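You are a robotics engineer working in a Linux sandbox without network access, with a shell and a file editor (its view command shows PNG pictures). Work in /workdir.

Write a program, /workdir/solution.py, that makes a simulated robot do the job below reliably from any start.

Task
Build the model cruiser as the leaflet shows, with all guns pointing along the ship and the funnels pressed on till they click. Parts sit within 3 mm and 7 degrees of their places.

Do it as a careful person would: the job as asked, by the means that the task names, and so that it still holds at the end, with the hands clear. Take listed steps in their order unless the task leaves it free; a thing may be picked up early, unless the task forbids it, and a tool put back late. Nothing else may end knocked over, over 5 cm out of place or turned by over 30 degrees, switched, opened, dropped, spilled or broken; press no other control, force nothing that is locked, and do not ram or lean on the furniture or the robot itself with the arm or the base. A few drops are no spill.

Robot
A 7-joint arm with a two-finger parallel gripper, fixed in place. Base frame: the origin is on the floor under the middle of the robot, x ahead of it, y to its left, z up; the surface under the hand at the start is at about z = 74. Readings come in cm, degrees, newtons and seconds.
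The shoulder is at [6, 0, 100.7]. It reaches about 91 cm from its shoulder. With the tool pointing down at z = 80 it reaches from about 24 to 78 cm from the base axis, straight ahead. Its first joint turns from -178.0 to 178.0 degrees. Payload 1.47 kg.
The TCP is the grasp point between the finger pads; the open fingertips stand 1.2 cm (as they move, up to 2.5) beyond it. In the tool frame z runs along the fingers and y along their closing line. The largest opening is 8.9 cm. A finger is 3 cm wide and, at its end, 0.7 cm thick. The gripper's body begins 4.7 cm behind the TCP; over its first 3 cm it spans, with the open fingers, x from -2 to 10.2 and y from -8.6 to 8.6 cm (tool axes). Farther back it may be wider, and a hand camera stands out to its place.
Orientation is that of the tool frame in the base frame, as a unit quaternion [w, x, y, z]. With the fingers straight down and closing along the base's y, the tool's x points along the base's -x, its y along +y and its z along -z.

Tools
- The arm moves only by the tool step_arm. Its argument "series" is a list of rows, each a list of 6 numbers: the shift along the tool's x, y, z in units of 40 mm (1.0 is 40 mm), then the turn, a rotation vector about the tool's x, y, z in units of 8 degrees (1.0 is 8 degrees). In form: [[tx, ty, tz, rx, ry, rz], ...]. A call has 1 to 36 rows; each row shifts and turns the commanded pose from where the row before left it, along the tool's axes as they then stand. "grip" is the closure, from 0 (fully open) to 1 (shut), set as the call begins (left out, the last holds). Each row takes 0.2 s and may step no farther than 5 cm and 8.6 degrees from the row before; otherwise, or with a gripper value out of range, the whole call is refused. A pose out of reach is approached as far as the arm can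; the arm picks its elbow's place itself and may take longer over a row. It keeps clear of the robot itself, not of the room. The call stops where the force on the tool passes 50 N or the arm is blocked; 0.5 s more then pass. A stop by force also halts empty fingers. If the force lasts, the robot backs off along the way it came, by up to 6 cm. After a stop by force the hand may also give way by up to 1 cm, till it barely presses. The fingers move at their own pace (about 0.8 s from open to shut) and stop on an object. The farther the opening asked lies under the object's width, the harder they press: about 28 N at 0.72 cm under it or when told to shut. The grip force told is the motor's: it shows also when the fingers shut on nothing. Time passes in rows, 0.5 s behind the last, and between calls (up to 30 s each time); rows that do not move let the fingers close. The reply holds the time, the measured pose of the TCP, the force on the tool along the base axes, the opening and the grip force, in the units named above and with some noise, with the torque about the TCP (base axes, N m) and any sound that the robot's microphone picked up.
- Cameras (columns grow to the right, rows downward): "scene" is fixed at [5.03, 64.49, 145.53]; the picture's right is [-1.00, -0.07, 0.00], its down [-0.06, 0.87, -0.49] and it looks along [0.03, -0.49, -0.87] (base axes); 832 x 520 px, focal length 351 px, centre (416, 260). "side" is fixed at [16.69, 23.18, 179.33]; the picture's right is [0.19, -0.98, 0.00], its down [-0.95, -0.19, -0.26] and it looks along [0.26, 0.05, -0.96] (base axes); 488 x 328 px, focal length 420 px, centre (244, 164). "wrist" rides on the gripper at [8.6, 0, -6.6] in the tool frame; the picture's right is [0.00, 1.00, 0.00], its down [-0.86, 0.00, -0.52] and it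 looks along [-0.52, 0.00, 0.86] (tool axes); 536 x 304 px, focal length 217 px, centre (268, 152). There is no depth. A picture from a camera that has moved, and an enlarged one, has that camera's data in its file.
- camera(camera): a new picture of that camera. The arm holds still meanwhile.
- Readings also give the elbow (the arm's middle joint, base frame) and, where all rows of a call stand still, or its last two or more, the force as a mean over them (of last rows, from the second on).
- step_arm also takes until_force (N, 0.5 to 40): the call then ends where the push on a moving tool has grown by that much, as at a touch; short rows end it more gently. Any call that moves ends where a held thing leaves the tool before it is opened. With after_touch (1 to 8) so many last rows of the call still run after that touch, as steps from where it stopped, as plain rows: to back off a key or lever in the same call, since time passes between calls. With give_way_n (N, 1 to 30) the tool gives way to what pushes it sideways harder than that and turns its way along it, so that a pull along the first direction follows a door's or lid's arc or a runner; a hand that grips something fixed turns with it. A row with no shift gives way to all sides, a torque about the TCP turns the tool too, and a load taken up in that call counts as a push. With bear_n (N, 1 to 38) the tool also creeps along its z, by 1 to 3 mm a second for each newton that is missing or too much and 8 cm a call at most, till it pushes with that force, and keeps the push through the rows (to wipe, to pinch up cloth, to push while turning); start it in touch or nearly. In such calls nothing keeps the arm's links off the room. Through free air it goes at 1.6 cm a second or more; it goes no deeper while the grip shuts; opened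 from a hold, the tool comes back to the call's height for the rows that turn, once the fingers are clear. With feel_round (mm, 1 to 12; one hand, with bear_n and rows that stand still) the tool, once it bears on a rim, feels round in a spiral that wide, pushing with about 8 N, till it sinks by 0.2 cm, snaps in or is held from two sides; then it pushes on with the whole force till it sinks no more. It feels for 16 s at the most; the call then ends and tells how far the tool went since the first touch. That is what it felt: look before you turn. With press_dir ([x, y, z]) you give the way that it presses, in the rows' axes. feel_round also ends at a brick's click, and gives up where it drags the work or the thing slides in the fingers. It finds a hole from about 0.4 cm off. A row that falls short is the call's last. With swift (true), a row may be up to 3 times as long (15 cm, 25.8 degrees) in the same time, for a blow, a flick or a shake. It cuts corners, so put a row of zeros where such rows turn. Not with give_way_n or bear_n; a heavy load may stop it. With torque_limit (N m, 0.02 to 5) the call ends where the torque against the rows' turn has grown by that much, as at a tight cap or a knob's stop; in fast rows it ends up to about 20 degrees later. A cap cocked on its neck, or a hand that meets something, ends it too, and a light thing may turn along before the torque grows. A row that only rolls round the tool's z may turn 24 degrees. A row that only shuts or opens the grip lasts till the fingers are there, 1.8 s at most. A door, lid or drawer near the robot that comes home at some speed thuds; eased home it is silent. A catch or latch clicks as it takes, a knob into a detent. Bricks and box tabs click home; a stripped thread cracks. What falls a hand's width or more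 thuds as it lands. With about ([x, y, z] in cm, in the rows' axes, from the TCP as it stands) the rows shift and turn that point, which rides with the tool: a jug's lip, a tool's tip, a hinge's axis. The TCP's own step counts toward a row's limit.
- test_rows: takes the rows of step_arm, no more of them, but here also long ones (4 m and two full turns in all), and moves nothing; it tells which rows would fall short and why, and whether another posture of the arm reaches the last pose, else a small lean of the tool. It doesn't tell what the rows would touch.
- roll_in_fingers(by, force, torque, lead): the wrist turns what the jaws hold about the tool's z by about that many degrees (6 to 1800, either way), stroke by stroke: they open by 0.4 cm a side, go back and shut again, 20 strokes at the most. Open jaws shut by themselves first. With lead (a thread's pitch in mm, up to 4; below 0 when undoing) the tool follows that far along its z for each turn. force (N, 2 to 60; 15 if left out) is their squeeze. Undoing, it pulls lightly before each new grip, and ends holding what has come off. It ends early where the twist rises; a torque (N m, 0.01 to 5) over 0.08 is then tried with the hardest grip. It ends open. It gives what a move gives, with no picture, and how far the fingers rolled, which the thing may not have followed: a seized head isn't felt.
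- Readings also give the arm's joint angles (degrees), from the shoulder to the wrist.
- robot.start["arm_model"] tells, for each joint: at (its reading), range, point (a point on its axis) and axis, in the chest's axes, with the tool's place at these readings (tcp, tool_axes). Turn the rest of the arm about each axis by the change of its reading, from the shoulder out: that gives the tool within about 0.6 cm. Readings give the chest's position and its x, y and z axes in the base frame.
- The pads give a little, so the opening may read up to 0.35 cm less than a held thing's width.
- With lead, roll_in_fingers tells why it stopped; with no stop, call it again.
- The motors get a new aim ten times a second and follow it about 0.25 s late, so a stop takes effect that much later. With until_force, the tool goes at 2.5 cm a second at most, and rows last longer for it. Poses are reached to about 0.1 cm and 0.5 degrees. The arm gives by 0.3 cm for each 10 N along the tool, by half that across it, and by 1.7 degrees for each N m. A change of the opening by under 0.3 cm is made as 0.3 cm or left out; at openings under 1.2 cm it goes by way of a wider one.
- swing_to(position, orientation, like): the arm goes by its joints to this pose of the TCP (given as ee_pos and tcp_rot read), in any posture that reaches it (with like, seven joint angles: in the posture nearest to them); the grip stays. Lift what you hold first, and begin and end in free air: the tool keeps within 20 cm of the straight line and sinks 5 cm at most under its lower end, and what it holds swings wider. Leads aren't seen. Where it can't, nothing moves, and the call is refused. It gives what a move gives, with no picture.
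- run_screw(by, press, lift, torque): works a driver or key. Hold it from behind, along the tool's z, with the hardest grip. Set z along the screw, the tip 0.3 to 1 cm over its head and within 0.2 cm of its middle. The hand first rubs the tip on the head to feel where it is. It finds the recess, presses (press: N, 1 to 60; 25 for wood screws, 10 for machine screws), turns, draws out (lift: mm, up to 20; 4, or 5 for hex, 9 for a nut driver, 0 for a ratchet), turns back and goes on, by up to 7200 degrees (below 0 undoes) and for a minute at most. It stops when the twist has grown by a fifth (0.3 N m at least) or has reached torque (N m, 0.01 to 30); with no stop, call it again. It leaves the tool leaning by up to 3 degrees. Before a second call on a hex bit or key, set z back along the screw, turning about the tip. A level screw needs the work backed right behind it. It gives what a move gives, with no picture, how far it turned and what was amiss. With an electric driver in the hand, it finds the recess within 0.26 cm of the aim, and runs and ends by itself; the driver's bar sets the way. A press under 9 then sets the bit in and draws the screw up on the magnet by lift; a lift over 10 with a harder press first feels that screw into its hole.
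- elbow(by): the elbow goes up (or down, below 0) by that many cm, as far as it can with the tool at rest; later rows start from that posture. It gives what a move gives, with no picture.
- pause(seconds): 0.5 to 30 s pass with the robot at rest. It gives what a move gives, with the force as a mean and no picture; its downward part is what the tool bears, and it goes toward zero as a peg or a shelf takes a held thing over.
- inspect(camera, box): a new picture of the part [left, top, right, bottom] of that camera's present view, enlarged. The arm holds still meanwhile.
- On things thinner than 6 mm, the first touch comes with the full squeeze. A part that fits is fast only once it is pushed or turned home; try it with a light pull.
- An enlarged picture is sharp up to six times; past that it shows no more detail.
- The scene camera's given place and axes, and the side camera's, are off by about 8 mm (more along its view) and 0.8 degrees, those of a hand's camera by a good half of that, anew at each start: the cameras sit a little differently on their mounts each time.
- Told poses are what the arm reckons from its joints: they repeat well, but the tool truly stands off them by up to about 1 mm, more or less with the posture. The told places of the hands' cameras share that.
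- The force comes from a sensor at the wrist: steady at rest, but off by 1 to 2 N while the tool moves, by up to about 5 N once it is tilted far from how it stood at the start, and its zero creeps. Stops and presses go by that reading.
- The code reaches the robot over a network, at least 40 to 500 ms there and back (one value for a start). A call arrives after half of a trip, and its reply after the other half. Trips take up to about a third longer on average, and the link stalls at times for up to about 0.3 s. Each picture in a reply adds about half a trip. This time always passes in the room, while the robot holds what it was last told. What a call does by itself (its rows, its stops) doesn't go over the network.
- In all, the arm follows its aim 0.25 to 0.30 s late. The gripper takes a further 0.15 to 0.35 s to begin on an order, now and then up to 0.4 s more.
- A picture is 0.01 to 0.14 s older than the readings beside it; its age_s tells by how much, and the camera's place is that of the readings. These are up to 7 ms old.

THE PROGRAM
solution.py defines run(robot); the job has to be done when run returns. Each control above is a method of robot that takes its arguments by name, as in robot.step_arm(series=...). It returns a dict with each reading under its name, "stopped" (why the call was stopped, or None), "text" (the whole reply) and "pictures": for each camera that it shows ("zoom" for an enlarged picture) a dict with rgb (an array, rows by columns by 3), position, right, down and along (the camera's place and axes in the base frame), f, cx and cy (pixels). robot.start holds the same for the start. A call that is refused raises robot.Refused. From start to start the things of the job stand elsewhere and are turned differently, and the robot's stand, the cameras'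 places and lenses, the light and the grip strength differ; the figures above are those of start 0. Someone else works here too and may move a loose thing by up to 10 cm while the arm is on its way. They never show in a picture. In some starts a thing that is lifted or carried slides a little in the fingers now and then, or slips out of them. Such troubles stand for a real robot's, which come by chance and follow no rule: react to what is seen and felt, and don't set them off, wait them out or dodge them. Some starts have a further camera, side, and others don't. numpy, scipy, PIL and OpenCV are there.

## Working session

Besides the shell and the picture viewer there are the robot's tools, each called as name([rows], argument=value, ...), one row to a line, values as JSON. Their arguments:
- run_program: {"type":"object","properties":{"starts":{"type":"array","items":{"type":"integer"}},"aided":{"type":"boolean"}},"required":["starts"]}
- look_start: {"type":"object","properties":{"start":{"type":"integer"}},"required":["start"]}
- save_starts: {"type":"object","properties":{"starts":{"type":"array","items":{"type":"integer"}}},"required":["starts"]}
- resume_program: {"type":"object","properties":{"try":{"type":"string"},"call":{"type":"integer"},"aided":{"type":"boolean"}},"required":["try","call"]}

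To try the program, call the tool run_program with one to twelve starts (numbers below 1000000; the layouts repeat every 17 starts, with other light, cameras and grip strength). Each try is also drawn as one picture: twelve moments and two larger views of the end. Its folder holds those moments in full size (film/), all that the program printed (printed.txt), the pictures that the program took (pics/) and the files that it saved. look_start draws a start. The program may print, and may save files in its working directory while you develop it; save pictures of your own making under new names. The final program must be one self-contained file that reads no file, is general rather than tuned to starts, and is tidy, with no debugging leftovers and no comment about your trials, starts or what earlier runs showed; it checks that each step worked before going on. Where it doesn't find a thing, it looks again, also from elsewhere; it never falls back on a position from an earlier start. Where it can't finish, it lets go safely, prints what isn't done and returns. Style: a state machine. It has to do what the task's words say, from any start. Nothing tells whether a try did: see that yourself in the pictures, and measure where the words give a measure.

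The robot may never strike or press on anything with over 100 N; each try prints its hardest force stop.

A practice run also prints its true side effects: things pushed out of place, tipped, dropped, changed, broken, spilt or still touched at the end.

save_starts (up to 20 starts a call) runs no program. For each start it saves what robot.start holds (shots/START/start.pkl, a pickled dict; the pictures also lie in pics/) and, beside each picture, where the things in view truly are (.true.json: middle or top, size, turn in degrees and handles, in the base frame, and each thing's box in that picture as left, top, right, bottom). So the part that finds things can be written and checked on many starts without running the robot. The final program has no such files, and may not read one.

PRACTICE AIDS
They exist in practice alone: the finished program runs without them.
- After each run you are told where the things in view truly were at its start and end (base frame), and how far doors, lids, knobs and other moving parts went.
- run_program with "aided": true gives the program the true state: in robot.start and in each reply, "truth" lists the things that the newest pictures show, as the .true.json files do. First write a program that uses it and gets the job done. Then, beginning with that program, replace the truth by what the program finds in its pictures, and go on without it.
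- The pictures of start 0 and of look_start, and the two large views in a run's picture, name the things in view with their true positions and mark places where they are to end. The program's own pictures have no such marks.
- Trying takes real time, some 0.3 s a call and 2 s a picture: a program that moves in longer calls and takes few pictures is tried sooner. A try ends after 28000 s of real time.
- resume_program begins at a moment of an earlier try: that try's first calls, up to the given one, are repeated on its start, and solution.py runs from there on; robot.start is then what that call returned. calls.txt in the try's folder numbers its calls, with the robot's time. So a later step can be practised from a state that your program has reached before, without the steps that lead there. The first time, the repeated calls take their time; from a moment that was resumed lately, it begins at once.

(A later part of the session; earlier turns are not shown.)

```bash
cd /workdir; ls runs/043_start138; grep -n "DROPPED" runs/043_start138/log.txt; awk 'NR>=1' runs/043_start138/log.txt | tail -150 | cut -c1-240
```

```text
c0036.pkl
c0060.pkl
c0085.pkl
c0111.pkl
c0128.pkl
c0157.pkl
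c0180.pkl
c0203.pkl
c0226.pkl
c0246.pkl
c0273.pkl
c0282.pkl
c0305.pkl
c0314.pkl
c0338.pkl
c0363.pkl
c0389.pkl
c0416.pkl
c0442.pkl
c0467.pkl
c0491.pkl
c0520.pkl
c0548.pkl
c0568.pkl
c0573.pkl
c0597.pkl
c0627.pkl
calls.txt
d001_align.pkl
d002_align.pkl
d003_check.pkl
d004_align.pkl
d005_align.pkl
d006_check.pkl
d007_align.pkl
d008_align.pkl
d009_check.pkl
d010_align.pkl
d011_align.pkl
d012_align.pkl
d013_check.pkl
d014_align.pkl
d015_align.pkl
d016_check.pkl
d017_align.pkl
d018_align.pkl
d019_check.pkl
d020_align.pkl
d021_align.pkl
d022_check.pkl
d023_align.pkl
d024_align.pkl
d025_align.pkl
d026_check.pkl
d027_inspect.pkl
d028_inspect.pkl
d029_inspect.pkl
d030_align.pkl
d031_align.pkl
d032_check.pkl
d033_inspect.pkl
d034_inspect.pkl
d035_inspect.pkl
d036_align.pkl
d037_align.pkl
d038_check.pkl
d039_align.pkl
d040_align.pkl
d041_check.pkl
d042_align.pkl
d043_align.pkl
d044_check.pkl
d045_align.pkl
d046_align.pkl
d047_check.pkl
d048_align.pkl
d049_align.pkl
d050_check.pkl
d051_align.pkl
d052_align.pkl
d053_check.pkl
d054_align.pkl
d055_align.pkl
d056_check.pkl
d057_search.pkl
d058_study.pkl
d059_align.pkl
d060_align.pkl
d061_check.pkl
d062_align.pkl
d063_search.pkl
d064_study.pkl
d065_search.pkl
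d066_study.pkl
d067_align.pkl
d068_align.pkl
d069_align.pkl
d070_align.pkl
d071_align.pkl
d072_align.pkl
d073_align.pkl
d074_align.pkl
d075_align.pkl
d076_align.pkl
d077_align.pkl
film
film.png
k001_pick.jpg
k002_align.jpg
k003_align.jpg
k004_check.jpg
k005_pick.jpg
k006_align.jpg
k007_align.jpg
k008_check.jpg
k009_pick.jpg
k010_align.jpg
k011_align.jpg
k012_check.jpg
k013_pick.jpg
k014_pick.jpg
k015_align.jpg
k016_align.jpg
k017_check.jpg
k018_pick.jpg
k019_align.jpg
k020_align.jpg
k021_check.jpg
k022_pick.jpg
k023_align.jpg
k024_align.jpg
k025_check.jpg
k026_pick.jpg
k027_align.jpg
k028_align.jpg
k029_check.jpg
k030_pick.jpg
k031_pick.jpg
k032_align.jpg
k033_align.jpg
k034_check.jpg
k035_check.jpg
k036_check.jpg
k037_check.jpg
k038_check.jpg
k039_check.jpg
k040_check.jpg
k041_check.jpg
k042_check.jpg
k043_pick.jpg
k044_align.jpg
k045_align.jpg
k046_check.jpg
k047_check.jpg
k048_check.jpg
k049_check.jpg
k050_check.jpg
k051_check.jpg
k052_check.jpg
k053_check.jpg
k054_check.jpg
k055_check.jpg
k056_pick.jpg
k057_align.jpg
k058_align.jpg
k059_check.jpg
k060_pick.jpg
k061_align.jpg
k062_align.jpg
k063_check.jpg
k064_pick.jpg
k065_align.jpg
k066_align.jpg
k067_check.jpg
k068_pick.jpg
k069_align.jpg
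k070_align.jpg
k071_check.jpg
k072_pick.jpg
k073_align.jpg
k074_align.jpg
k075_check.jpg
k076_pick.jpg
k077_align.jpg
k078_align.jpg
k079_check.jpg
k080_pick.jpg
k081_align.jpg
k082_align.jpg
k083_check.jpg
k084_pick.jpg
k085_pick.jpg
k086_align.jpg
k087_align.jpg
k088_check.jpg
k089_pick.jpg
k090_pick.jpg
k091_pick.jpg
k092_pick.jpg
k093_pick.jpg
k094_align.jpg
k095_align.jpg
k096_align.jpg
k097_align.jpg
k098_align.jpg
k099_align.jpg
k100_align.jpg
k101_align.jpg
k102_align.jpg
k103_align.jpg
log.txt
pics
printed.txt
solution.py
1091:  83.7 DROPPED lookout tub CARRY [57.88 26.65 80.25] 
1292: 107.3 DROPPED lookout tub CARRY [54.34 26.47 80.5 ] 
 111.3 STATE CARRY aft lookout tub 641
 111.5    . [64.63 37.23 99.37] w 2.03 21.5 F [ 2.5 -0.2  0.5] j [24. 38. -1. 65. 32. 69. 39.]  
 111.5    . [65.15 36.66 97.9 ] w 2.03 21.8 F [ 3.7 -0.3  1.2] j [18. 44. -1. 62. 48. 77. 81.]  
 111.5 STATE ALIGN aft lookout tub 643
 111.5    . [65.16 36.65 97.93] w 2.03 21.7 F [ 3.5 -0.4  1.1] j [18. 44. -1. 62. 48. 77. 81.]  
 111.5    dump 68
 111.6 HELD lookout tub 0.829 [ 0.02  0.02 -0.02 -0.18 -0.69  0.92  0.01]
 113.0 SHIP 0.793 [ 0.03 -0.02  0.02 -0.13  0.11 -0.01 -0.  ]
 113.1 BASE 0.918 [ 0.02  0.01 -0.   -0.08 -0.08 -0.    0.  ]
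 113.1    kept 94
 113.1 ERROR 0.072 [ 0.04  0.06  2.73  0.66 -0.91 -0.52]
 113.1    . [65.2  36.58 95.2 ] w 2.03 21.9 F [ 3.7 -0.4  1.1] j [19. 45. -1. 64. 47. 74. 78.]  
 113.1 STATE ALIGN aft lookout tub 647
 113.1    . [65.22 36.57 95.22] w 2.03 22.0 F [ 3.6 -0.5  1. ] j [19. 45. -1. 64. 47. 74. 78.]  
 113.1    dump 69
 113.2 HELD lookout tub 0.811 [ 0.01  0.02 -0.02 -0.17 -0.75  0.85  0.01]
 114.8 SHIP 0.797 [ 0.02 -0.01 -0.   -0.15  0.09 -0.    0.  ]
 114.9 BASE 0.945 [ 0.03  0.01 -0.01 -0.02 -0.14 -0.    0.  ]
 114.9    kept 95
 114.9 ERROR 0.086 [-0.09  0.01  0.01  0.14  0.33 -0.  ]
 114.9    . [65.25 36.69 95.24] w 2.03 22.3 F [ 3.4 -0.3  1.1] j [19. 45. -1. 63. 47. 74. 78.]  
 114.9 LEFT [-0.05 -0.04]
 114.9 STATE LOWER aft lookout tub 651
 114.9    . [65.31 36.74 94.75] w 2.03 21.6 F [ 3.2 -0.2  2.1] j [19. 46. -0. 64. 47. 74. 78.] stopped in row 11: the force on the tool changed by as much as was asked; the commanded pose now lies on the row's line, as far along as the tool
 114.9    . [65.24 36.72 94.76] w 2.03 22.0 F [ 3.3 -0.6  2.3] j [19. 45. -0. 64. 47. 74. 78.] stopped in row 7: the force on the tool changed by as much as was asked; the commanded pose now lies on the row's line, as far along as the tool 
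 114.9 DOWN 4.063 [ 3.3 -0.6  2.3] True 
 114.9    . [65.2  36.71 95.29] w 2.03 21.7 F [ 3.1 -0.6  0.6] j [19. 45. -1. 64. 47. 74. 78.]  
 114.9 STATE ALIGN aft lookout tub 654
 114.9    . [65.2  36.72 95.29] w 2.03 21.6 F [ 3.2 -0.7  0.8] j [19. 45. -0. 64. 47. 74. 78.]  
 114.9    dump 70
 115.0 HELD lookout tub 0.817 [ 0.02  0.02 -0.02 -0.16 -0.58  0.8   0.01]
 116.6 SHIP 0.801 [-0.   -0.    0.01 -0.07  0.12 -0.03  0.  ]
 116.7 BASE 0.945 [ 0.02  0.01 -0.01  0.11 -0.06 -0.    0.  ]
 116.7    kept 96
 116.7 ERROR 0.092 [ 0.09 -0.04  0.06  0.05  0.74  0.05]
 116.7    . [65.21 36.58 95.21] w 2.03 21.5 F [ 3.1 -0.8  0.9] j [19. 45. -0. 64. 47. 74. 78.]  
 116.7 LEFT [-0.02  0.03]
 116.7 STATE LOWER aft lookout tub 658
 116.7    . [65.27 36.63 94.72] w 2.03 21.9 F [ 3.1 -0.2  2.4] j [18. 45.  0. 65. 48. 74. 77.] stopped in row 11: the force on the tool changed by as much as was asked; the commanded pose now lies on the row's line, as far along as the tool
 116.7    . [65.26 36.63 94.72] w 2.03 21.5 F [3.3 0.  2.5] j [18. 45.  0. 64. 48. 74. 77.] stopped in row 7: the force on the tool changed by as much as was asked; the commanded pose now lies on the row's line, as far along as the tool got
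 116.7 DOWN 4.021 [3.3 0.  2.5] True 
 116.7    . [65.2  36.59 95.24] w 2.03 21.7 F [ 3.  -0.5  0.7] j [18. 45.  0. 64. 48. 74. 78.]  
 116.7 STATE ALIGN aft lookout tub 661
 116.7    . [65.21 36.6  95.23] w 2.03 21.7 F [ 3.  -0.6  0.8] j [18. 45.  0. 64. 48. 74. 78.]  
 116.7    dump 71
 117.2 HELD lookout tub 0.785 [ 0.02  0.02 -0.02 -0.16 -0.52  0.78  0.02]
 118.6 SHIP 0.801 [-0.01  0.01  0.   -0.07  0.1  -0.04  0.  ]
 118.7 BASE 0.935 [ 0.02  0.01 -0.01 -0.2  -0.15 -0.    0.  ]
 118.7    kept 97
 118.7 ERROR 0.095 [-0.09 -0.03  0.04 -0.26 -0.55  0.09]
 118.7    . [65.11 36.79 95.22] w 2.03 21.9 F [ 3.1 -0.7  0.7] j [19. 45.  0. 64. 48. 74. 78.]  
 118.7 LEFT [0.01 0.02]
 118.7 STATE LOWER aft lookout tub 665
 118.8    . [65.2  36.84 94.44] w 2.03 22.0 F [ 2.9 -0.6  2.1] j [19. 46.  0. 65. 48. 73. 77.] stopped in row 14: the force on the tool changed by as much as was asked; the commanded pose now lies on the row's line, as far along as the tool
 118.8    . [65.12 36.82 94.45] w 2.03 22.2 F [ 2.9 -0.8  2.4] j [19. 45.  0. 65. 48. 73. 77.] stopped in row 6: the force on the tool changed by as much as was asked; the commanded pose now lies on the row's line, as far along as the tool 
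 118.8 DOWN 3.76 [ 2.9 -0.8  2.4] True 
 118.8    . [65.09 36.78 95.29] w 2.03 21.8 F [ 3.2 -0.4  0.7] j [18. 45.  0. 64. 47. 74. 78.]  
 118.8 STATE ALIGN aft lookout tub 668
 118.8    . [65.09 36.79 95.28] w 2.03 22.0 F [ 3.1 -0.5  0.7] j [18. 45.  0. 64. 47. 74. 78.]  
 118.8    dump 72
 118.9 HELD lookout tub 0.817 [ 0.02  0.02 -0.03 -0.2  -0.48  0.99  0.02]
 120.3 SHIP 0.804 [ 0.01  0.01  0.02 -0.1   0.07 -0.02 -0.  ]
 120.4 BASE 0.949 [ 0.03  0.01 -0.    0.23 -0.07 -0.    0.  ]
 120.4    kept 98
 120.4 ERROR 0.218 [ 0.21  0.06  0.07 -0.01  0.04 -0.04]
 120.4    . [65.3  36.45 95.3 ] w 2.03 22.1 F [ 2.8 -0.7  0.7] j [18. 45.  0. 64. 47. 74. 78.]  
 120.4 LEFT [-0.06  0.02]
 120.4 STATE LOWER aft lookout tub 672
 120.4    . [65.4  36.5  94.73] w 2.03 21.5 F [ 3.1 -0.6  2.3] j [18. 46.  0. 64. 47. 74. 77.] stopped in row 12: the force on the tool changed by as much as was asked; the commanded pose now lies on the row's line, as far along as the tool
 120.4    . [65.39 36.55 94.72] w 2.03 21.4 F [ 3.  -0.6  2.4] j [18. 46.  0. 64. 47. 74. 77.] stopped in row 7: the force on the tool changed by as much as was asked; the commanded pose now lies on the row's line, as far along as the tool 
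 120.4 DOWN 4.016 [ 3.  -0.6  2.4] True 
 120.4    . [65.32 36.5  95.19] w 2.03 21.5 F [ 3.1 -0.4  0.8] j [18. 45.  0. 64. 47. 74. 78.]  
 120.4 STATE ALIGN aft lookout tub 675
 120.4    . [65.34 36.49 95.21] w 2.03 21.7 F [ 3.  -0.4  0.7] j [18. 45.  0. 64. 47. 74. 78.]  
 120.4    dump 73
 120.5 HELD lookout tub 0.814 [ 0.02  0.02 -0.03 -0.21 -0.53  1.1   0.02]
 121.9 SHIP 0.8 [ 0.04 -0.03 -0.01 -0.09  0.04  0.1   0.  ]
 121.9 BASE 0.962 [ 0.02  0.01 -0.01  0.02 -0.08 -0.    0.  ]
 121.9    kept 99
 121.9 ERROR 0.162 [-0.14 -0.08  0.03 -0.01 -0.21 -0.07]
 122.0    . [65.13 36.61 95.24] w 2.03 21.7 F [ 3.1 -0.6  0.8] j [18. 45.  0. 65. 47. 74. 78.]  
 122.0 LEFT [-0.04 -0.05]
 122.0 STATE LOWER aft lookout tub 679
 122.0    . [65.16 36.6  94.72] w 2.03 21.8 F [ 3.1 -0.3  2.1] j [18. 45.  0. 65. 47. 73. 77.] stopped in row 11: the force on the tool changed by as much as was asked; the commanded pose now lies on the row's line, as far along as the tool
 122.0    . [65.14 36.6  94.71] w 2.03 21.2 F [ 3.1 -0.5  2.6] j [18. 45.  1. 66. 48. 73. 77.] stopped in row 6: the force on the tool changed by as much as was asked; the commanded pose now lies on the row's line, as far along as the tool 
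 122.0 DOWN 4.047 [ 3.1 -0.5  2.6] True 
 122.0    . [65.1  36.58 95.25] w 2.03 21.8 F [ 3.  -0.6  0.8] j [18. 45.  0. 65. 47. 74. 78.]  
 122.0 STATE ALIGN aft lookout tub 682
 122.0    . [65.11 36.59 95.25] w 2.03 22.0 F [ 2.8 -0.7  0.9] j [18. 45.  0. 65. 47. 74. 78.]  
 122.0    dump 74
 122.1 HELD lookout tub 0.809 [ 0.01  0.01 -0.01 -0.1  -0.32  0.53  0.01]
 123.6 SHIP 0.804 [ 0.03  0.    0.02 -0.06  0.06 -0.1   0.  ]
 123.7 BASE 0.947 [ 0.02  0.01 -0.01 -0.1  -0.13 -0.    0.  ]
 123.7    kept 100
 123.7 ERROR 0.101 [-0.03  0.1   0.04 -0.42 -0.09  0.3 ]
 123.7    . [65.28 36.72 95.25] w 2.03 21.7 F [ 3.  -0.7  0.8] j [18. 45.  1. 64. 47. 74. 78.]  
 123.7 LEFT [ 0.05 -0.03]
 123.7 STATE LOWER aft lookout tub 686
 123.7    . [65.35 36.74 94.74] w 2.03 21.6 F [ 2.9 -0.8  2. ] j [18. 46.  1. 64. 47. 74. 77.] stopped in row 11: the force on the tool changed by as much as was asked; the commanded pose now lies on the row's line, as far along as the tool
 123.7    . [65.37 36.75 94.74] w 2.03 22.0 F [ 2.9 -0.7  2.3] j [18. 46.  1. 64. 47. 74. 78.] stopped in row 7: the force on the tool changed by as much as was asked; the commanded pose now lies on the row's line, as far along as the tool 
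 123.7 DOWN 4.029 [ 2.9 -0.7  2.3] True 
 123.7    . [65.34 36.75 95.31] w 2.03 22.1 F [ 2.7 -0.7  0.9] j [18. 46.  1. 63. 47. 74. 78.]  
 123.7 STATE ALIGN aft lookout tub 689
 123.7    . [65.35 36.74 95.29] w 2.03 21.6 F [ 2.8 -0.7  0.8] j [18. 46.  1. 63. 47. 74. 78.]  
 123.7    dump 75
 123.8 HELD lookout tub 0.824 [ 0.01  0.02 -0.02 -0.21 -0.29  1.1   0.01]
 125.0 SHIP 0.798 [ 0.02  0.    0.02 -0.04  0.14 -0.02  0.  ]
 125.1 BASE 0.942 [ 0.03  0.01 -0.01  0.11 -0.12 -0.    0.  ]
 125.1    kept 101
 125.1 ERROR 0.189 [ 0.09 -0.17  0.08  0.07  0.07  0.  ]
 125.1    . [65.14 36.84 95.24] w 2.03 22.0 F [ 2.9 -0.7  1. ] j [18. 45.  1. 64. 47. 74. 78.]  
 125.1 LEFT [-0.    0.03]
 125.1 STATE LOWER aft lookout tub 693
 125.1    . [65.12 36.83 94.45] w 2.03 21.5 F [ 2.9 -0.7  2.3] j [18. 45.  1. 65. 47. 73. 77.] stopped in row 14: the force on the tool changed by as much as was asked; the commanded pose now lies on the row's line, as far along as the tool
 125.2    . [65.1  36.89 94.45] w 2.03 21.7 F [ 2.7 -0.7  2.3] j [18. 45.  1. 65. 47. 73. 77.] stopped in row 6: the force on the tool changed by as much as was asked; the commanded pose now lies on the row's line, as far along as the tool 
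 125.2 DOWN 3.752 [ 2.7 -0.7  2.3] True 
 125.2    . [65.09 36.85 95.26] w 2.03 21.9 F [ 2.5 -0.6  0.9] j [18. 45.  1. 64. 47. 74. 78.]  
 125.2 STATE ALIGN aft lookout tub 696
 125.2    . [65.1  36.85 95.26] w 2.03 21.7 F [ 2.6 -0.5  0.6] j [18. 45.  1. 64. 47. 74. 78.]  
 125.2    dump 76
 125.3 HELD lookout tub 0.802 [ 0.02  0.02 -0.02 -0.18 -0.09  0.94  0.02]
 126.7 SHIP 0.803 [ 0.01 -0.01  0.01 -0.12  0.14  0.03  0.  ]
 126.8 BASE 0.949 [ 0.02  0.   -0.    0.29  0.01 -0.    0.  ]
 126.8    kept 102
 126.8 ERROR 0.313 [ 0.31  0.03  0.06 -0.11  0.5   0.15]
 126.8    . [65.24 36.5  95.25] w 2.03 21.8 F [ 2.8 -0.7  0.9] j [18. 45.  1. 64. 47. 74. 78.]  
 126.8 STATE ALIGN aft lookout tub 700
 126.8    . [65.24 36.51 95.23] w 2.03 21.7 F [ 2.9 -0.5  1. ] j [18. 45.  1. 64. 47. 74. 78.]  
 126.8    dump 77
 127.2 HELD lookout tub 0.788 [ 0.01  0.02 -0.02 -0.16 -0.83  0.82  0.01]
 128.7 SHIP 0.801 [ 0.02 -0.01  0.01 -0.09  0.12  0.   -0.  ]
 128.7 BASE 0.951 [ 0.02  0.01 -0.01 -0.09 -0.11 -0.    0.  ]
 128.7    kept 103
 128.7 ERROR 0.118 [-0.12 -0.    0.04  0.18 -0.96 -0.3 ]
 128.7    . [65.2  36.66 95.27] w 2.03 21.8 F [ 3.  -0.7  0.6] j [18. 45.  1. 64. 46. 74. 78.]  
 128.8    . [65.27 36.37 95.25] w 2.03 21.1 F [ 3.1 -0.9  0.7] j [18. 45.  1. 64. 46. 74. 78.]  
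 128.8 LEFT [0.   0.02]
 128.8 STATE LOWER aft lookout tub 705
 128.8    . [65.33 36.32 94.72] w 2.03 21.6 F [ 2.8 -0.9  1.8] j [18. 45.  1. 64. 46. 74. 77.] stopped in row 11: the force on the tool changed by as much as was asked; the commanded pose now lies on the row's line, as far along as the tool
 128.8    . [65.33 36.4  94.73] w 2.03 21.9 F [ 2.8 -0.6  2. ] j [18. 45.  1. 64. 46. 74. 77.] stopped in row 7: the force on the tool changed by as much as was asked; the commanded pose now lies on the row's line, as far along as the tool 
 128.8 DOWN 4.018 [ 2.8 -0.6  2. ] True 
 128.8    . [65.28 36.34 95.22] w 2.03 22.2 F [ 2.7 -0.9  0.6] j [18. 45.  1. 64. 46. 74. 78.]  
 128.8 STATE RETHINK aft lookout tub 708
 131.0 STATE FINISH aft lookout tub 708
 131.0    . [65.39 36.39 94.71] w 2.03 21.4 F [ 2.7 -0.7  1.8] j [18. 46.  1. 64. 46. 74. 77.] stopped in row 5: the force on the tool changed by as much as was asked; the commanded pose now lies on the row's line, as far along as the tool 
 131.0    . [65.29 36.39 94.63] w 2.36 0.1 F [ 2.9 -0.9  0.5] j [18. 45.  1. 65. 46. 73. 77.]  
 131.0    . [65.29 36.39 94.63] w 2.36 0.0 F [ 2.9 -0.9  0.5] j [18. 45.  1. 65. 46. 73. 77.]  
 131.0    . [65.29 36.39 94.63] w 2.89 0.0 F [ 2.8 -0.9  0.7] j [18. 45.  1. 65. 46. 73. 77.]  
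 131.0    . [66.23 32.96 98.15] w 2.89 0.1 F [ 2.7 -0.8  0.6] j [15. 44.  1. 61. 45. 79. 78.]  
 131.0    . [ 60.45  29.73 106.11] w 2.89 0.0 F [ 0.2 -0.4 -0.1] j [ 36.  34. -13.  56.   7.  92. 100.]  
```

```bash
cd /workdir; wc -l dev/*.py; cat dev/job.py
```

```text
   118 dev/arm.py
   198 dev/bench.py
    77 dev/debug.py
     9 dev/dv.py
    43 dev/e1.py
    20 dev/e2.py
    16 dev/e3.py
    32 dev/e4.py
     9 dev/e5.py
     5 dev/ed.py
   223 dev/geom.py
    24 dev/head.py
   797 dev/job.py
    99 dev/kin.py
    49 dev/measure_parts.py
   191 dev/models.py
    11 dev/mont.py
    36 dev/off.py
    18 dev/offsurvey.py
   287 dev/plan.py
    19 dev/remeasure.py
    16 dev/replay.py
   243 dev/survey.py
   229 dev/vis.py
    47 dev/xlib.py
  2816 total
# ---------------------------------------------------------------- the job

State = enum.Enum('State', 'FIND_HULL SURVEY CHOOSE SEARCH STUDY APPROACH GRASP CARRY RETHINK ALIGN FIND_AGAIN '
                           'LOWER PRESS RELEASE CHECK INSPECT FINISH DONE')

SURVEY_POINTS = ((-20, 0), (-20, -20), (2, -20), (24, -20), (24, 0), (2, 0))  # on the table, in the hull's axes
SQUEEZE = 0.8  # how much narrower than a part the fingers are told to close
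TOUCH = 5.0  # newtons
PRESSES = (24.0, 31.0, 38.0)  # newtons on a funnel, till it clicks
GIVE = 0.065  # cm that the arm gives for each newton
MOST_TRIES = 16  # of each seat

GRIP_MIDDLE = np.array([0.0, 0.0, 1.7])
FIRMLY_HELD = (0.1, 0.06, 0.08, 0.6, 1.2, 1.5)  # in the tool's axes
SLID = (0.5, 0.06, 0.4, 0.6, 8.0, 2.0)
SEATED = play(0.1, 0.1, 1.5, 4.0)

# Where a part is tried after it has landed on top of what it should go onto: along the line of sight, and across it.
RETRIES = [(0, 0), (0, 0), (0.14, 0), (-0.14, 0), (0, 0.14), (0, -0.14), (0.27, 0), (-0.27, 0)]

# What a step may break off with; the hand must not be left holding or touching things then.
FAULTS = ArithmeticError, AttributeError, LookupError, TypeError, ValueError, cv2.error


class Dropped(Exception):
    """The part has left the fingers."""


class Load:
    """A part in the fingers. If final, aim is its goal in the frame of its seat; else a pose on the mat."""

    def __init__(self, plan, width, in_hand, aim, final):
        self.thing, self.kind, self.width, self.aim, self.final = plan.thing, plan.thing.kind, width, aim, final
        self.rough = plan.rough  # whether it has to be looked for once it is set down
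        self.least_width = 0.3 if plan.rough else max(width - 0.4, plan.width - SQUEEZE + 0.25)
        self.gripped = self.in_hand = in_hand  # as it is known to have been gripped, and as it was last seen
        self.target = None  # where its foot is to end, as last seen
        self.counts = collections.Counter()


def misplacement(kind, place, wanted):
    """How far a part is from a pose, in cm and in degrees."""
    off, middle = inv(wanted) @ place, kind.shape.middle * UP
    twist = 0 if kind.folds > 2 else wrap(heading(off[:, 0]) * kind.folds) / kind.folds
    return np.linalg.norm(apply(off, middle) - middle), math.hypot(twist, angle(off[:3, 2], UP))


def fit_in_hand(bench, kind, gripped, views):
    """Fits a held part to a near and a wide view. The fit has its pose in the hand, and tells if it has slid."""
    def fit_from(in_hand, spread=SLID, shown=views, reaches=FINE, fitter=Fit):
        fit = bench.fit(Thing(kind, tool @ in_hand), shown, spread, reaches, fitter, tool @ pose(GRIP_MIDDLE))
        fit.in_hand, fit.slid = inv(tool) @ fit.place, spread is SLID
        return fit

    def slides(along_x, along_z, swings):
        return [moved(gripped, GRIP_MIDDLE, (x, 0, z, 0, swing, 0))
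                for x, z, swing in itertools.product(along_x, along_z, swings)]

    def merit(fit):
        """A long swing is unlikely, and so is a slide uphill."""
        before, after = (Thing(kind, tool @ in_hand) for in_hand in (gripped, fit.in_hand))
        swing = np.linalg.norm(six_of(inv(before.place) @ after.place)[3:])
        return (fit.match * min(fit.length / (0.6 * firm.length + 0.01), 1) - swing / 1000
                - 0.15 * (after.middle[2] > before.middle[2] + 0.5))

    tool = views[0].tool
    firm = fit_from(gripped, FIRMLY_HELD, fitter=surest_fit)
    strained = (np.abs(firm.values[:6]) > 2.5 * np.array(FIRMLY_HELD)).any()
    if firm.match > 0.8 and not strained:
        return firm
    twisted = [gripped @ flat(0, 0, 0, yaw) for yaw in (-28, -14, 14, 28) if kind in TURRETS]
    fits = [fit_from(start) for start in slides((-0.8, 0, 0.8), (0, 0.8), [0]) + slides([0], [0], (-15, 15)) + twisted]
    if max(fit.match for fit in fits + [firm]) < 0.68:
        rough = [fit_from(start, SLID, views[1:], (0.6, 0.35, 0.2))
                 for start in slides(np.arange(-2, 3) * 0.8, np.arange(-1, 3) * 0.8, range(-90, 91, 15))]
        rough.sort(key=lambda fit: -fit.score * min(fit.length, firm.length))
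        fits += [fit_from(fit.in_hand) for fit in rough[:5]]
    slid = max(fits, key=merit)
    return slid if merit(slid) > firm.match + (-0.02 if strained else 0.08) else firm


class Builder:
    """The state machine: each state is the method of its name, and returns the next state."""

    def __init__(self, robot):
        self.robot, self.arm, self.bench = robot, Arm(robot), Bench()
        self.wide_view = None  # of the hull and all round it
        self.spots = np.zeros((0, 3))  # places on the mat
        self.seat = self.plan = self.load = None
        self.final = False  # whether the plan ends at the seat, not on the mat
        self.lost_at, self.doubtful = None, []
        self.changed = self.knocked = False  # what may have happened to the ship since it was last looked over
        self.tries = collections.Counter()
        self.clicked, self.given_up = set(), set()  # names of seats

    def run(self):
        state = State.FIND_HULL
        if RESUME: state = restore(self)  #DEV
        while state is not State.DONE:
            log('STATE', state.name, self.seat.name if self.seat else '', self.robot.calls)  #DEV
            if state is State.CHOOSE: checkpoint(self)  #DEV
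            if STOP_AT and state is State.APPROACH and self.seat.name == STOP_AT and self.final: state = State.FINISH  #DEV
            if state is State.CHOOSE and (time.process_time() > 1500 or RESUME and STOP_AT and self.robot.calls > 200): state = State.FINISH  #DEV
            try:
                state = getattr(self, state.name.lower())()
            except Dropped:
                log('DROPPED', self.load.kind.name, state.name, self.held().middle, sound(self.arm.text))  #DEV
                self.knocked |= self.over_ship(self.held().middle, 5)
                self.shun_grasp()
                state, self.load = self.lose(self.held().middle), None
            except (self.robot.Refused, *FAULTS) as error:
                import traceback; log('FAULT', traceback.format_exc())  #DEV
                print('The step %s broke off: %s' % (state.name, error))
                state = self.after_fault()
        undone = [seat.name for seat in SEATS if not self.is_done(seat)]
        print('Not done: ' + '; '.join(undone) if undone else 'The cruiser is built.')

    # What the states share

    def built(self):
        """The hull and the parts that are in their seats, by name."""
        return {t.seat.name if t.seat else 'hull': t for t in self.bench.things if t.seat or t.kind is HULL}

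    def is_done(self, seat):
        return seat.name in self.built() and (seat.kind is not FUNNEL or seat.name in self.clicked)

    def loose(self, *kinds):
        return [t for t in self.bench.things if t.kind in kinds and not t.seat]

    def over_ship(self, point, margin=0.0):
        return bool((np.abs(apply(inv(self.bench.hull.place), point)[:2]) < HULL.shape.high[:2] + margin).all())

    def missing(self):
        kinds = [seat.kind for seat in SEATS] + [HOLDER]
        for thing in self.bench.things:
            if thing.kind in kinds:
                kinds.remove(thing.kind)
        return kinds

    def lose(self, point, tumbled=True):
        """Begins a search for something that was last known near a point; one view may do if it is likely to stand."""
        self.lost_at, self.tries['search'] = point, int(tumbled)
        return State.SEARCH

    def look_for(self, thing, tumbled=False):
        """Begins a search for a thing that is not where it was thought to be."""
        self.rise()
        self.bench = self.bench.without(thing)
        return self.lose(thing.middle, tumbled or not as_supplied(thing))

    def after_fault(self):
        """Where to go on after a step has broken off; after several such faults the job is given up."""
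        self.tries['faults'] += 1
        if self.tries['faults'] > 4:
            return State.FINISH if self.tries['faults'] < 7 else State.DONE
        if self.bench.white is None:
            return State.FIND_HULL
        self.knocked = True
        return State.RETHINK if self.load else State.CHOOSE

    def shun_grasp(self):
        self.bench.shunned += ((self.plan.thing.kind, inv(self.plan.in_hand)[:3, :3]),)

    def miss(self):
        """After a plan that did not get hold of its part: another grasp is favoured, and the surroundings looked at."""
        self.shun_grasp()
        self.rise()
        return self.lose(self.plan.thing.middle, tumbled=not as_supplied(self.plan.thing))

    def seat_place(self, seat):
        under = [self.seat_place(other) for other in SEATS if other.name == seat.base]
        return (under[0] if under else self.bench.hull.place) @ seat.offset

    def held(self):
        return Thing(self.load.kind, self.arm.pose @ self.load.in_hand)

    def goal(self):
        return self.seat_place(self.seat) @ self.load.aim if self.load.final else self.load.aim

    def height(self):
        return self.held().place[2, 3] - self.load.target[2]

    def check_load(self):
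        if self.load and self.arm.opening < self.load.least_width:
            raise Dropped

    def travel(self, goal):
        """Takes the hand and its load to a tool pose; False if it does not get there."""
        if self.arm.out_of_posture(45 if self.load else 30):
            self.rise()
        return self.take_route(goal)

    def take_route(self, goal):
        arm, load = self.arm, self.load
        carried = ((load.kind.shape, load.in_hand), (2 * SWING,) * load.rough + (SWING, ROOM)) if load else ()
        route = None if goal is None else self.bench.route(arm.polar(), polar(goal), arm.opening, *carried)
        if route is None:
            log('NO ROUTE', goal is None)  #DEV
            return False
        if TROUBLE and self.load: route = trouble(self, route)  #DEV
        way = [arm.pose] + route
        arm.follow(route)
        self.check_load()
        if arm.is_at(goal):
            return True
        log('NOT THERE', six_of(inv(arm.pose) @ goal), Posture(goal).joints, arm.force)  #DEV
        if arm.stopped or np.linalg.norm(arm.force) > TOUCH:
            here = int(np.argmin([np.abs(tool - arm.pose).sum() for tool in way]))
            arm.straight(*way[max(here - 2, 0):max(here, 1)][::-1])
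            self.knocked = True
            self.check_load()
        return False

    def rise(self):
        """Takes the hand up into free air, and sets the arm's posture right there."""
        high = self.arm.polar()
        high[1:5] = np.clip(high[1], 42, 62), max(high[2], TABLE + (38 if self.load else 32)), 0, 0
        high[5] = np.clip(high[5], -120, 120)
        self.take_route(from_polar(high))
        if self.arm.pose[2, 3] > TABLE + 27:
            self.arm.straighten()

    def lift(self):
        """Takes a part that has just been gripped up from where it lies."""
        plan, start, rise = self.plan, self.arm.pose, lift_of(self.load.kind)
        way = way_out(self.bench, plan.pick, plan.width, (plan.thing.shape, plan.in_hand), rise, SIDESTEPS)
        log('LIFT', way)  #DEV
        self.arm.straight(*(shifted(start, by) for by in way or [rise * UP]), step=0.8)
        self.check_load()

    def overlook(self, point, distance=41, twist=0, lean=20, width=51):
        """A view of a point from above, square to the hull but for twist; None if the hand cannot get there."""
        twist += wrap(heading(self.bench.hull.place[:, 1]) - heading(point - SHOULDER))
        if self.travel(self.bench.viewpoint(point, distance, twist, lean, self.arm.opening)):
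            return self.arm.look(point, width) if width else self.arm.look()
        return None

    def overlook_all(self, twist=0):
        frame = on_table(self.bench.hull)
        views = [self.overlook(apply(frame, (x, y, 0)), twist=twist) for x, y in SURVEY_POINTS]
        return [view for view in views if view]

    def move_ship(self, place):
        change = place @ inv(self.bench.hull.place)
        for thing in self.built().values():
            thing.place = change @ thing.place

    def locate_base(self, seat, views, scene):
        """The pose of what a seat is on, as these near views show it; None if the ship is not as expected."""
        built, point = self.built(), self.seat_place(seat)[:3, 3]
        ship = scene.fit_together(built.values(), views, pose(point), play(0.15, 0.08, 0.15, 0.3), FINE)
        log('SHIP', ship.match, ship.values)  #DEV
        if ship.match < 0.55:
            return None
        base = Thing(built[seat.base].kind, ship.change @ built[seat.base].place)
        scene = scene.without(built[seat.base])
        if base.kind is MAST:
            fit = scene.fit(base, views, play(0.04, 0.02, 1.5, 0.1), FINE, frame=pose(base.place[:3, 3]))
        else:
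            twist = 0.1 if base.kind is HULL else 0.7
            fit = scene.fit(base, views, play(0.04, 0.03, 0.15, twist), FINE[2:], frame=pose(point))
        log('BASE', fit.match, fit.values)  #DEV
        if np.linalg.norm(ship.values[:2]) > 0.15 or abs(ship.values[5]) > 0.3:
            self.move_ship(moved(built['hull'].place, point, ship.values[:6] * (1, 1, 0, 0, 0, 1)))
        return fit.place

    def look_at_load(self):
        """Near and wide views of the load and what lies under it, and the load's fit to them."""
        arm, load, held = self.arm, self.load, self.held()
        foot = held.place[:3, 3]
        under = foot - min(np.linalg.norm(self.goal()[:3, 3] + load.kind.lead * UP - foot), 2.5) * UP
        focus = foot if load.kind is MAST else (held.middle + foot + under) / 3
        views = [arm.look(focus, 13), arm.look(held.middle, 34)]
        self.check_load()
        dump('align', self, views)  #DEV
        fit = fit_in_hand(self.bench, load.kind, load.gripped, views)
        log('HELD', load.kind.name, fit.match, fit.values)  #DEV
        if fit.slid: log('SLID', load.kind.name, six_of(shifted(fit.in_hand, -GRIP_MIDDLE) @ inv(shifted(load.gripped, -GRIP_MIDDLE))))  #DEV
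        if fit.match > 0.45:
            load.in_hand = fit.in_hand
            load.gripped = fit.in_hand if fit.slid else load.gripped
        return views, fit

    def judge(self, thing, views):
        """Fits a part that was put in its seat. The fit has its place on the ship, and tells if it sits right."""
        seat, kind = thing.seat, thing.kind
        base = self.locate_base(seat, views, self.bench)
< truncated lines 314-538 >
...  views.append(self.arm.look(thing.middle, 3 * size + 12))
        self.bench = self.bench.without(thing)
        if views:
            dump('study', self, views)  #DEV
            fit = which_way_up(self.bench, thing, views)
            log('STUDIED', thing.kind.name, fit.score, fit.match, fit.thing.middle, fit.place[2, :3])  #DEV
            self.bench.things += [fit.thing] if fit.score > CLEARLY and fit.match > 0.58 else []
        return self.search_on()

    def approach(self):
        arm, plan, thing = self.arm, self.plan, self.plan.thing
        stand = backed(plan.pick)
        if self.bench.in_view(thing, stand, plan.opening) < (0.3 if thing.kind in (DECKHOUSE, MAST) else 0.6):
            stand = self.bench.viewpoint(thing.middle, 22, polar(stand)[5], 0, plan.opening, thing)
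        if plan.opening < arm.opening or self.bench.clearance(arm.pose, plan.opening) >= ROOM:
            arm.set_fingers(plan.opening)
        if not self.travel(stand):
            return self.miss()
        arm.set_fingers(plan.opening)
        view = arm.look(thing.middle, 3.5 * (thing.shape.radius + 0.9))
        spread = ANYHOW if not as_supplied(thing) else IN_HOLDER if thing.kind is MAST else ON_TABLE
        fit, scene = self.bench.fit(thing, [view], spread, FINE), self.bench.without(thing)
        if fit.score < 0.7 and thing.kind.folds == 1:  # it may point another way than it seemed to
            turned = [Thing(thing.kind, fit.place @ flat(0, 0, 0, yaw)) for yaw in range(12, 360, 12)]
            fit = max([fit] + [scene.fit(t, [view], spread, FINE, Fit) for t in turned], key=lambda f: f.score)
        log('SEEN', fit.score, fit.match, fit.values); keep('pick', view, [Thing(thing.kind, fit.place)], self.bench.without(thing).things)  #DEV
        if not is_there(fit):
            if thing.seat:
                self.knocked = True
                return State.CHOOSE
            arm.straight(backed(arm.pose, 3))
            self.tries[self.seat.name, 'not there'] += 1
            return self.look_for(thing, tumbled=self.tries[self.seat.name, 'not there'] > 1)
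        change, shift = fit.place @ inv(thing.place), Thing(thing.kind, fit.place).middle - thing.middle
        thing.place = fit.place
        if np.linalg.norm(shift) > 0.6 or np.linalg.norm(six_of(change)[3:]) > 8:
            return State.CHOOSE
        self.plan = plan._replace(pick=change @ plan.pick)
        return State.GRASP

    def grasp(self):
        arm, plan = self.arm, self.plan
        if not arm.is_at(backed(plan.pick)) and not self.travel(backed(plan.pick)):
            return self.miss()
        arm.straight(backed(plan.pick, 2.6), step=1.0)
        arm.straight(plan.pick, step=0.25, until_force=TOUCH)
        off = (inv(arm.pose) @ plan.pick)[:3, 3]
        if np.linalg.norm(off) < 0.25:
            arm.set_fingers(0 if plan.rough else plan.width - SQUEEZE)
            off = (inv(arm.pose) @ plan.pick)[:3, 3]
            log('GRIP', arm.opening, plan.width, arm.squeeze, off)  #DEV
            if arm.opening > 0.5 if plan.rough else abs(arm.opening - plan.width) < 0.45:
                aim = inv(self.seat_place(self.seat)) @ plan.goal if self.final else plan.goal
                self.load = Load(plan, arm.opening, shifted(plan.in_hand, off * (1, 0, 1)), aim, self.final)
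                self.bench, self.changed, arm.clicked = self.bench.without(plan.thing), True, False
                if plan.thing.seat:
                    return State.PRESS
                self.lift()
                return State.CARRY
            arm.set_fingers(plan.opening)
        log('MISSED', off)  #DEV
        arm.straight(backed(arm.pose))
        return self.miss()

    def carry(self):
        """Brings the part over its goal, so high that it touches nothing however it may have slid on the way."""
        load, bench, shape = self.load, self.bench, self.load.kind.shape
        load.counts['looks'] = 0
        hover = stand_off = shifted(self.goal() @ inv(load.in_hand), (load.kind.lead + HOVER) * UP)
        for up in np.arange(0.8, 10, 0.8):
            higher = from_polar(drawn_in(polar(shifted(hover, up * UP)))[0])
            if bench.gap(shape, stand_off @ load.in_hand, SWING) == SWING or \
                    bench.clearance(higher, load.width, (shape, load.in_hand), 0.2) < 0.2:
                break
            stand_off = higher
        if self.travel(stand_off):
            return State.ALIGN
        self.look_at_load()
        self.rise()
        return State.RETHINK

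    def rethink(self):
        """Finds another way to the seat for the part as it now lies in the hand, or else a place on the mat."""
        load, bench = self.load, self.bench
        load.counts['rethinks'] += 1
        if load.final and load.counts['rethinks'] < 5:
            place = self.seat_place(self.seat)
            goals = in_all_turns(load.kind, [(10 * up, shifted(place, up * UP)) for up in (0, 0.1, 0.2)])
            goal = plan_release(bench, load.kind, load.in_hand, load.width, goals)
            if goal is not None:
                load.aim = inv(place) @ goal
                return State.CARRY
        load.final = False
        load.counts['spots'] += 1
        places = free_frames(bench, self.held(), self.spots)[load.counts['spots'] // 2:]
        for rough, frames in itertools.product((load.rough, True), places):
            goals = [(cost + 4 * (1 - rest[2, 2]) + 8 * up, shifted(frame @ rest, up * UP))
                     for rest in ([as_it_lies(self.held())] if rough else rests(load.kind))
                     for up in (0, 0.3, 0.8, 1.5) for cost, frame in frames]
            aim = plan_release(bench, load.kind, load.in_hand, load.width, in_all_turns(load.kind, goals))
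            if aim is not None:
                load.aim, load.rough = aim, rough
                return State.CARRY
        return State.FINISH

    def align(self):
        """Looks at the part in the fingers and at its seat, and brings the one just over the other."""
        arm, load, before = self.arm, self.load, self.held()
        kind, lead = load.kind, load.kind.lead if load.final else 0.0
        if load.rough:
            load.target = load.aim[:3, 3]
            return State.LOWER
        load.counts['looks'] += 1
        views, fit = self.look_at_load()
        held, goal = self.held(), self.goal()
        if fit.match <= 0.45 and load.final:
            load.final = False
            return State.RETHINK
        if fit.slid:
            tool, swing = goal @ inv(load.in_hand), np.linalg.norm(six_of(inv(before.place) @ held.place)[3:])
            room = tightness(self.bench, Thing(kind, goal), tool, load.width, load.width + LET_GO, lead + HOVER)
            if swing > 8 or room == np.inf:
                return State.RETHINK
        load.target = goal[:3, 3]
        if load.final:
            base = self.locate_base(self.seat, views, self.bench.plus(held))
            if base is None:
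                return State.FIND_AGAIN
            goal = base @ self.seat.offset @ load.aim
            load.target = base[:3, 3] + self.seat.offset[:3, 3] if kind is TUB else goal[:3, 3]
            keep('align', views[0], [held, Thing(self.built()[self.seat.base].kind, base)], self.bench.without(self.built()[self.seat.base]).things)  #DEV

        entry = shifted(goal, lead * (goal[:3, 2] if kind is TUB else UP) + 0.5 * UP)
        error = np.linalg.norm((held.place[:3, 3] - entry[:3, 3])[:2])
        log('ERROR', error, six_of(inv(entry) @ held.place))  #DEV
        again = load.final and load.counts['looks'] < 6 and (load.counts['looks'] < 2 or error > 0.3)
        if again or not load.final or misplacement(HULL, held.place, entry)[1] > 0.7:
            tool = entry @ inv(load.in_hand)
            above = shifted(tool, np.clip(arm.pose[2, 3] - tool[2, 3], 0, HOVER - 0.5) * UP)
            arm.straight(above, tool, step=0.5, until_force=1.5 * TOUCH)
            self.check_load()
            if load.final and (arm.stopped or np.linalg.norm(arm.force) > 1.2 * TOUCH):  # something is in the way
                log('IN THE WAY', arm.force)  #DEV
                self.tries[self.seat.name] += 3
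                load.final, self.knocked = False, True
                self.rise()
                return State.RETHINK
        if again:
            return State.ALIGN
        sight = unit((held.place - views[0].camera)[:3, 3] * (1, 1, 0))
        along, across = RETRIES[load.counts['landings'] % len(RETRIES)]
        self.centre(entry[:3, 3] + along * sight + across * np.cross(UP, sight))
        return State.LOWER

    def centre(self, point):
        """Shifts the hand on the level till the foot of its load is over a point."""
        for _ in range(3):
            error = (point - self.held().place[:3, 3]) * (1, 1, 0)
            if np.abs(error).max() > 0.06:
                self.arm.shift(error)
        self.check_load()
        log('LEFT', (point - self.held().place[:3, 3])[:2])  #DEV

    def find_again(self):
        """Looks for the ship where it is not as expected."""
        self.tries['find again'] += 1
        twist = 40 * (self.tries['find again'] % 3 - 1)
        view = self.overlook(self.bench.hull.place[:3, 3] - DECK * UP, 46, twist, 20, None)
        score, place = find_hull(view) if view else (0, None)
        if score > 0.3:
            self.move_ship(place)
            ship = self.built().values()
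            fit = self.bench.fit_together(ship, [view], pose(place[:3, 3]), LEVEL, (1.2, 0.6, 0.4, 0.2))
            self.move_ship(fit.change @ place)
        log('FOUND AGAIN', score, six_of(self.bench.hull.place))  #DEV
        self.knocked = True
        if not self.load:
            return State.CHOOSE
        self.load.counts['rethinks'] += 2
        return State.RETHINK

    def lower(self):
        """Sets the part down, and tells from the height of the touch whether it has gone onto its seat."""
        arm, load = self.arm, self.load
        kind, lead = load.kind, load.kind.lead
        if kind is TUB and load.final and arm.shift(-2 * UP, step=0.1, until_force=TOUCH):
            self.centre(load.target)
        firmly = load.final and lead < 1 and load.counts['landings'] > 0  # so that it slides down a chamfer
        arm.shift(-(self.height() + 0.3) * UP, step=0.1, until_force=2 * TOUCH if firmly else TOUCH)
        self.check_load()
        height = self.height()
        log('DOWN', height, arm.force, bool(arm.stopped), sound(arm.text))  #DEV
        if not load.final:
            return State.RELEASE
        if height < (0.3 if kind is FUNNEL else min(0.4 * lead, 0.35)):
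            return State.PRESS if kind is FUNNEL else State.RELEASE
        load.counts['landings'] += 1
        if lead < 1 and height < lead + 0.5:
            # The touch shows how far off the part was misjudged along the line of sight.
            ray = self.held().middle - (arm.pose @ CAMERA)[:3, 3]
            excess = height - np.clip(height, lead - 0.15, lead)
            load.gripped = load.in_hand = shifted(load.in_hand, -excess / ray[2] * ray @ arm.pose[:3, :3])
        arm.shift(max(lead + 0.5 - self.height() + GIVE * arm.force[2], 0.3) * UP, step=0.5)
        self.check_load()
        if load.counts['landings'] < len(RETRIES):
            load.counts['looks'] = 1
            return State.ALIGN
        load.final = False
        return State.RETHINK

    def press(self):
        """Pushes a funnel home, harder each time, till it is heard to click."""
        arm = self.arm
        for push in PRESSES:
            if not arm.clicked:
                arm.shift(-1.3 * GIVE * push * UP, step=0.1, until_force=push - max(arm.force[2], 0))
                self.check_load()
                log('PRESS', self.held().place[2, 3] - self.seat_place(self.seat)[2, 3], arm.force, bool(arm.stopped), sound(arm.text))  #DEV
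        if arm.clicked:
            self.clicked.add(self.seat.name)
        else:
            self.tries[self.seat.name] += 2
        return State.RELEASE

    def release(self):
        arm, load, thing = self.arm, self.load, self.load.thing
        if arm.force[2] > 3:
            arm.shift(GIVE * (arm.force[2] - 1.5) * UP, step=0.3)
        thing.place, self.load = self.held().place, None
        self.bench.things.append(thing)
        if thing.kind in (MAST, TUB):  # a mast has to come to rest upright before the fingers leave it
            arm.set_fingers(load.width + 0.3)
            arm.wait(1.0)
        arm.set_fingers(load.width + LET_GO)
        arm.straight(backed(arm.pose, 1.5), backed(arm.pose), step=1.0)
        if load.final:
            thing.seat, thing.place = self.seat, self.seat_place(self.seat)
            return State.CHECK
        thing.place = shifted(load.aim, (TABLE - lowest(thing.shape, load.aim)) * UP)
        return self.look_for(thing) if load.rough else State.CHOOSE

    def check(self):
        """Makes sure that the part sits right, in doubt also from another side."""
        thing = self.built()[self.seat.name]
        fit = self.examine(thing, (None, 90, -90))
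        if not fit or not fit.on_ship:
            return State.FIND_AGAIN
        if not fit.right:
            self.unseat(thing, fit)
        return self.lose(self.lost_at) if not fit.right and self.missing() else State.CHOOSE

    def inspect(self):
        """Looks the whole ship over, and closely at each part that seems not to sit right."""
        self.changed = self.knocked = False
        self.tries['inspections'] += 1
        if self.tries['inspections'] > 20:
            return State.CHOOSE
        right, missing = set(), len(self.missing())
        for x, twist in ((-14, -110), (0, -110), (14, -110), (14, 110), (0, 110), (-14, 110)):
            point = apply(self.bench.hull.place, (x, 0, 3))
            due = [t for t in self.built().values() if t.seat and t not in right and
                   abs(apply(inv(self.bench.hull.place), t.middle)[0] - x) <= 7]
            view = self.overlook(point, 25, twist, 0, 34) if due else None
            if view: dump('inspect', self, [view])  #DEV
            right.update(t for t in due if view and self.bench.in_view(t, view.tool, view.opening) > 0.4
                         and self.judge(t, [view]).right)
        for seat in SEATS:
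            thing = self.built().get(seat.name)
            if thing and thing not in right and seat.name not in self.given_up:
                fit = self.examine(thing, (0, 90, -90))
                if fit and not fit.right:
                    self.unseat(thing, fit)
        return self.lose(self.lost_at) if len(self.missing()) > missing else State.CHOOSE

    def finish(self):
        if self.load:
            self.arm.shift((TABLE - lowest(self.load.kind.shape, self.held().place)) * UP, step=0.4, until_force=TOUCH)
            self.load.final, self.load.aim = False, self.held().place
            self.release()
        self.rise()
        return State.DONE


def run(robot):
    robot = Counting(robot)  #DEV
    Builder(robot).run()
```

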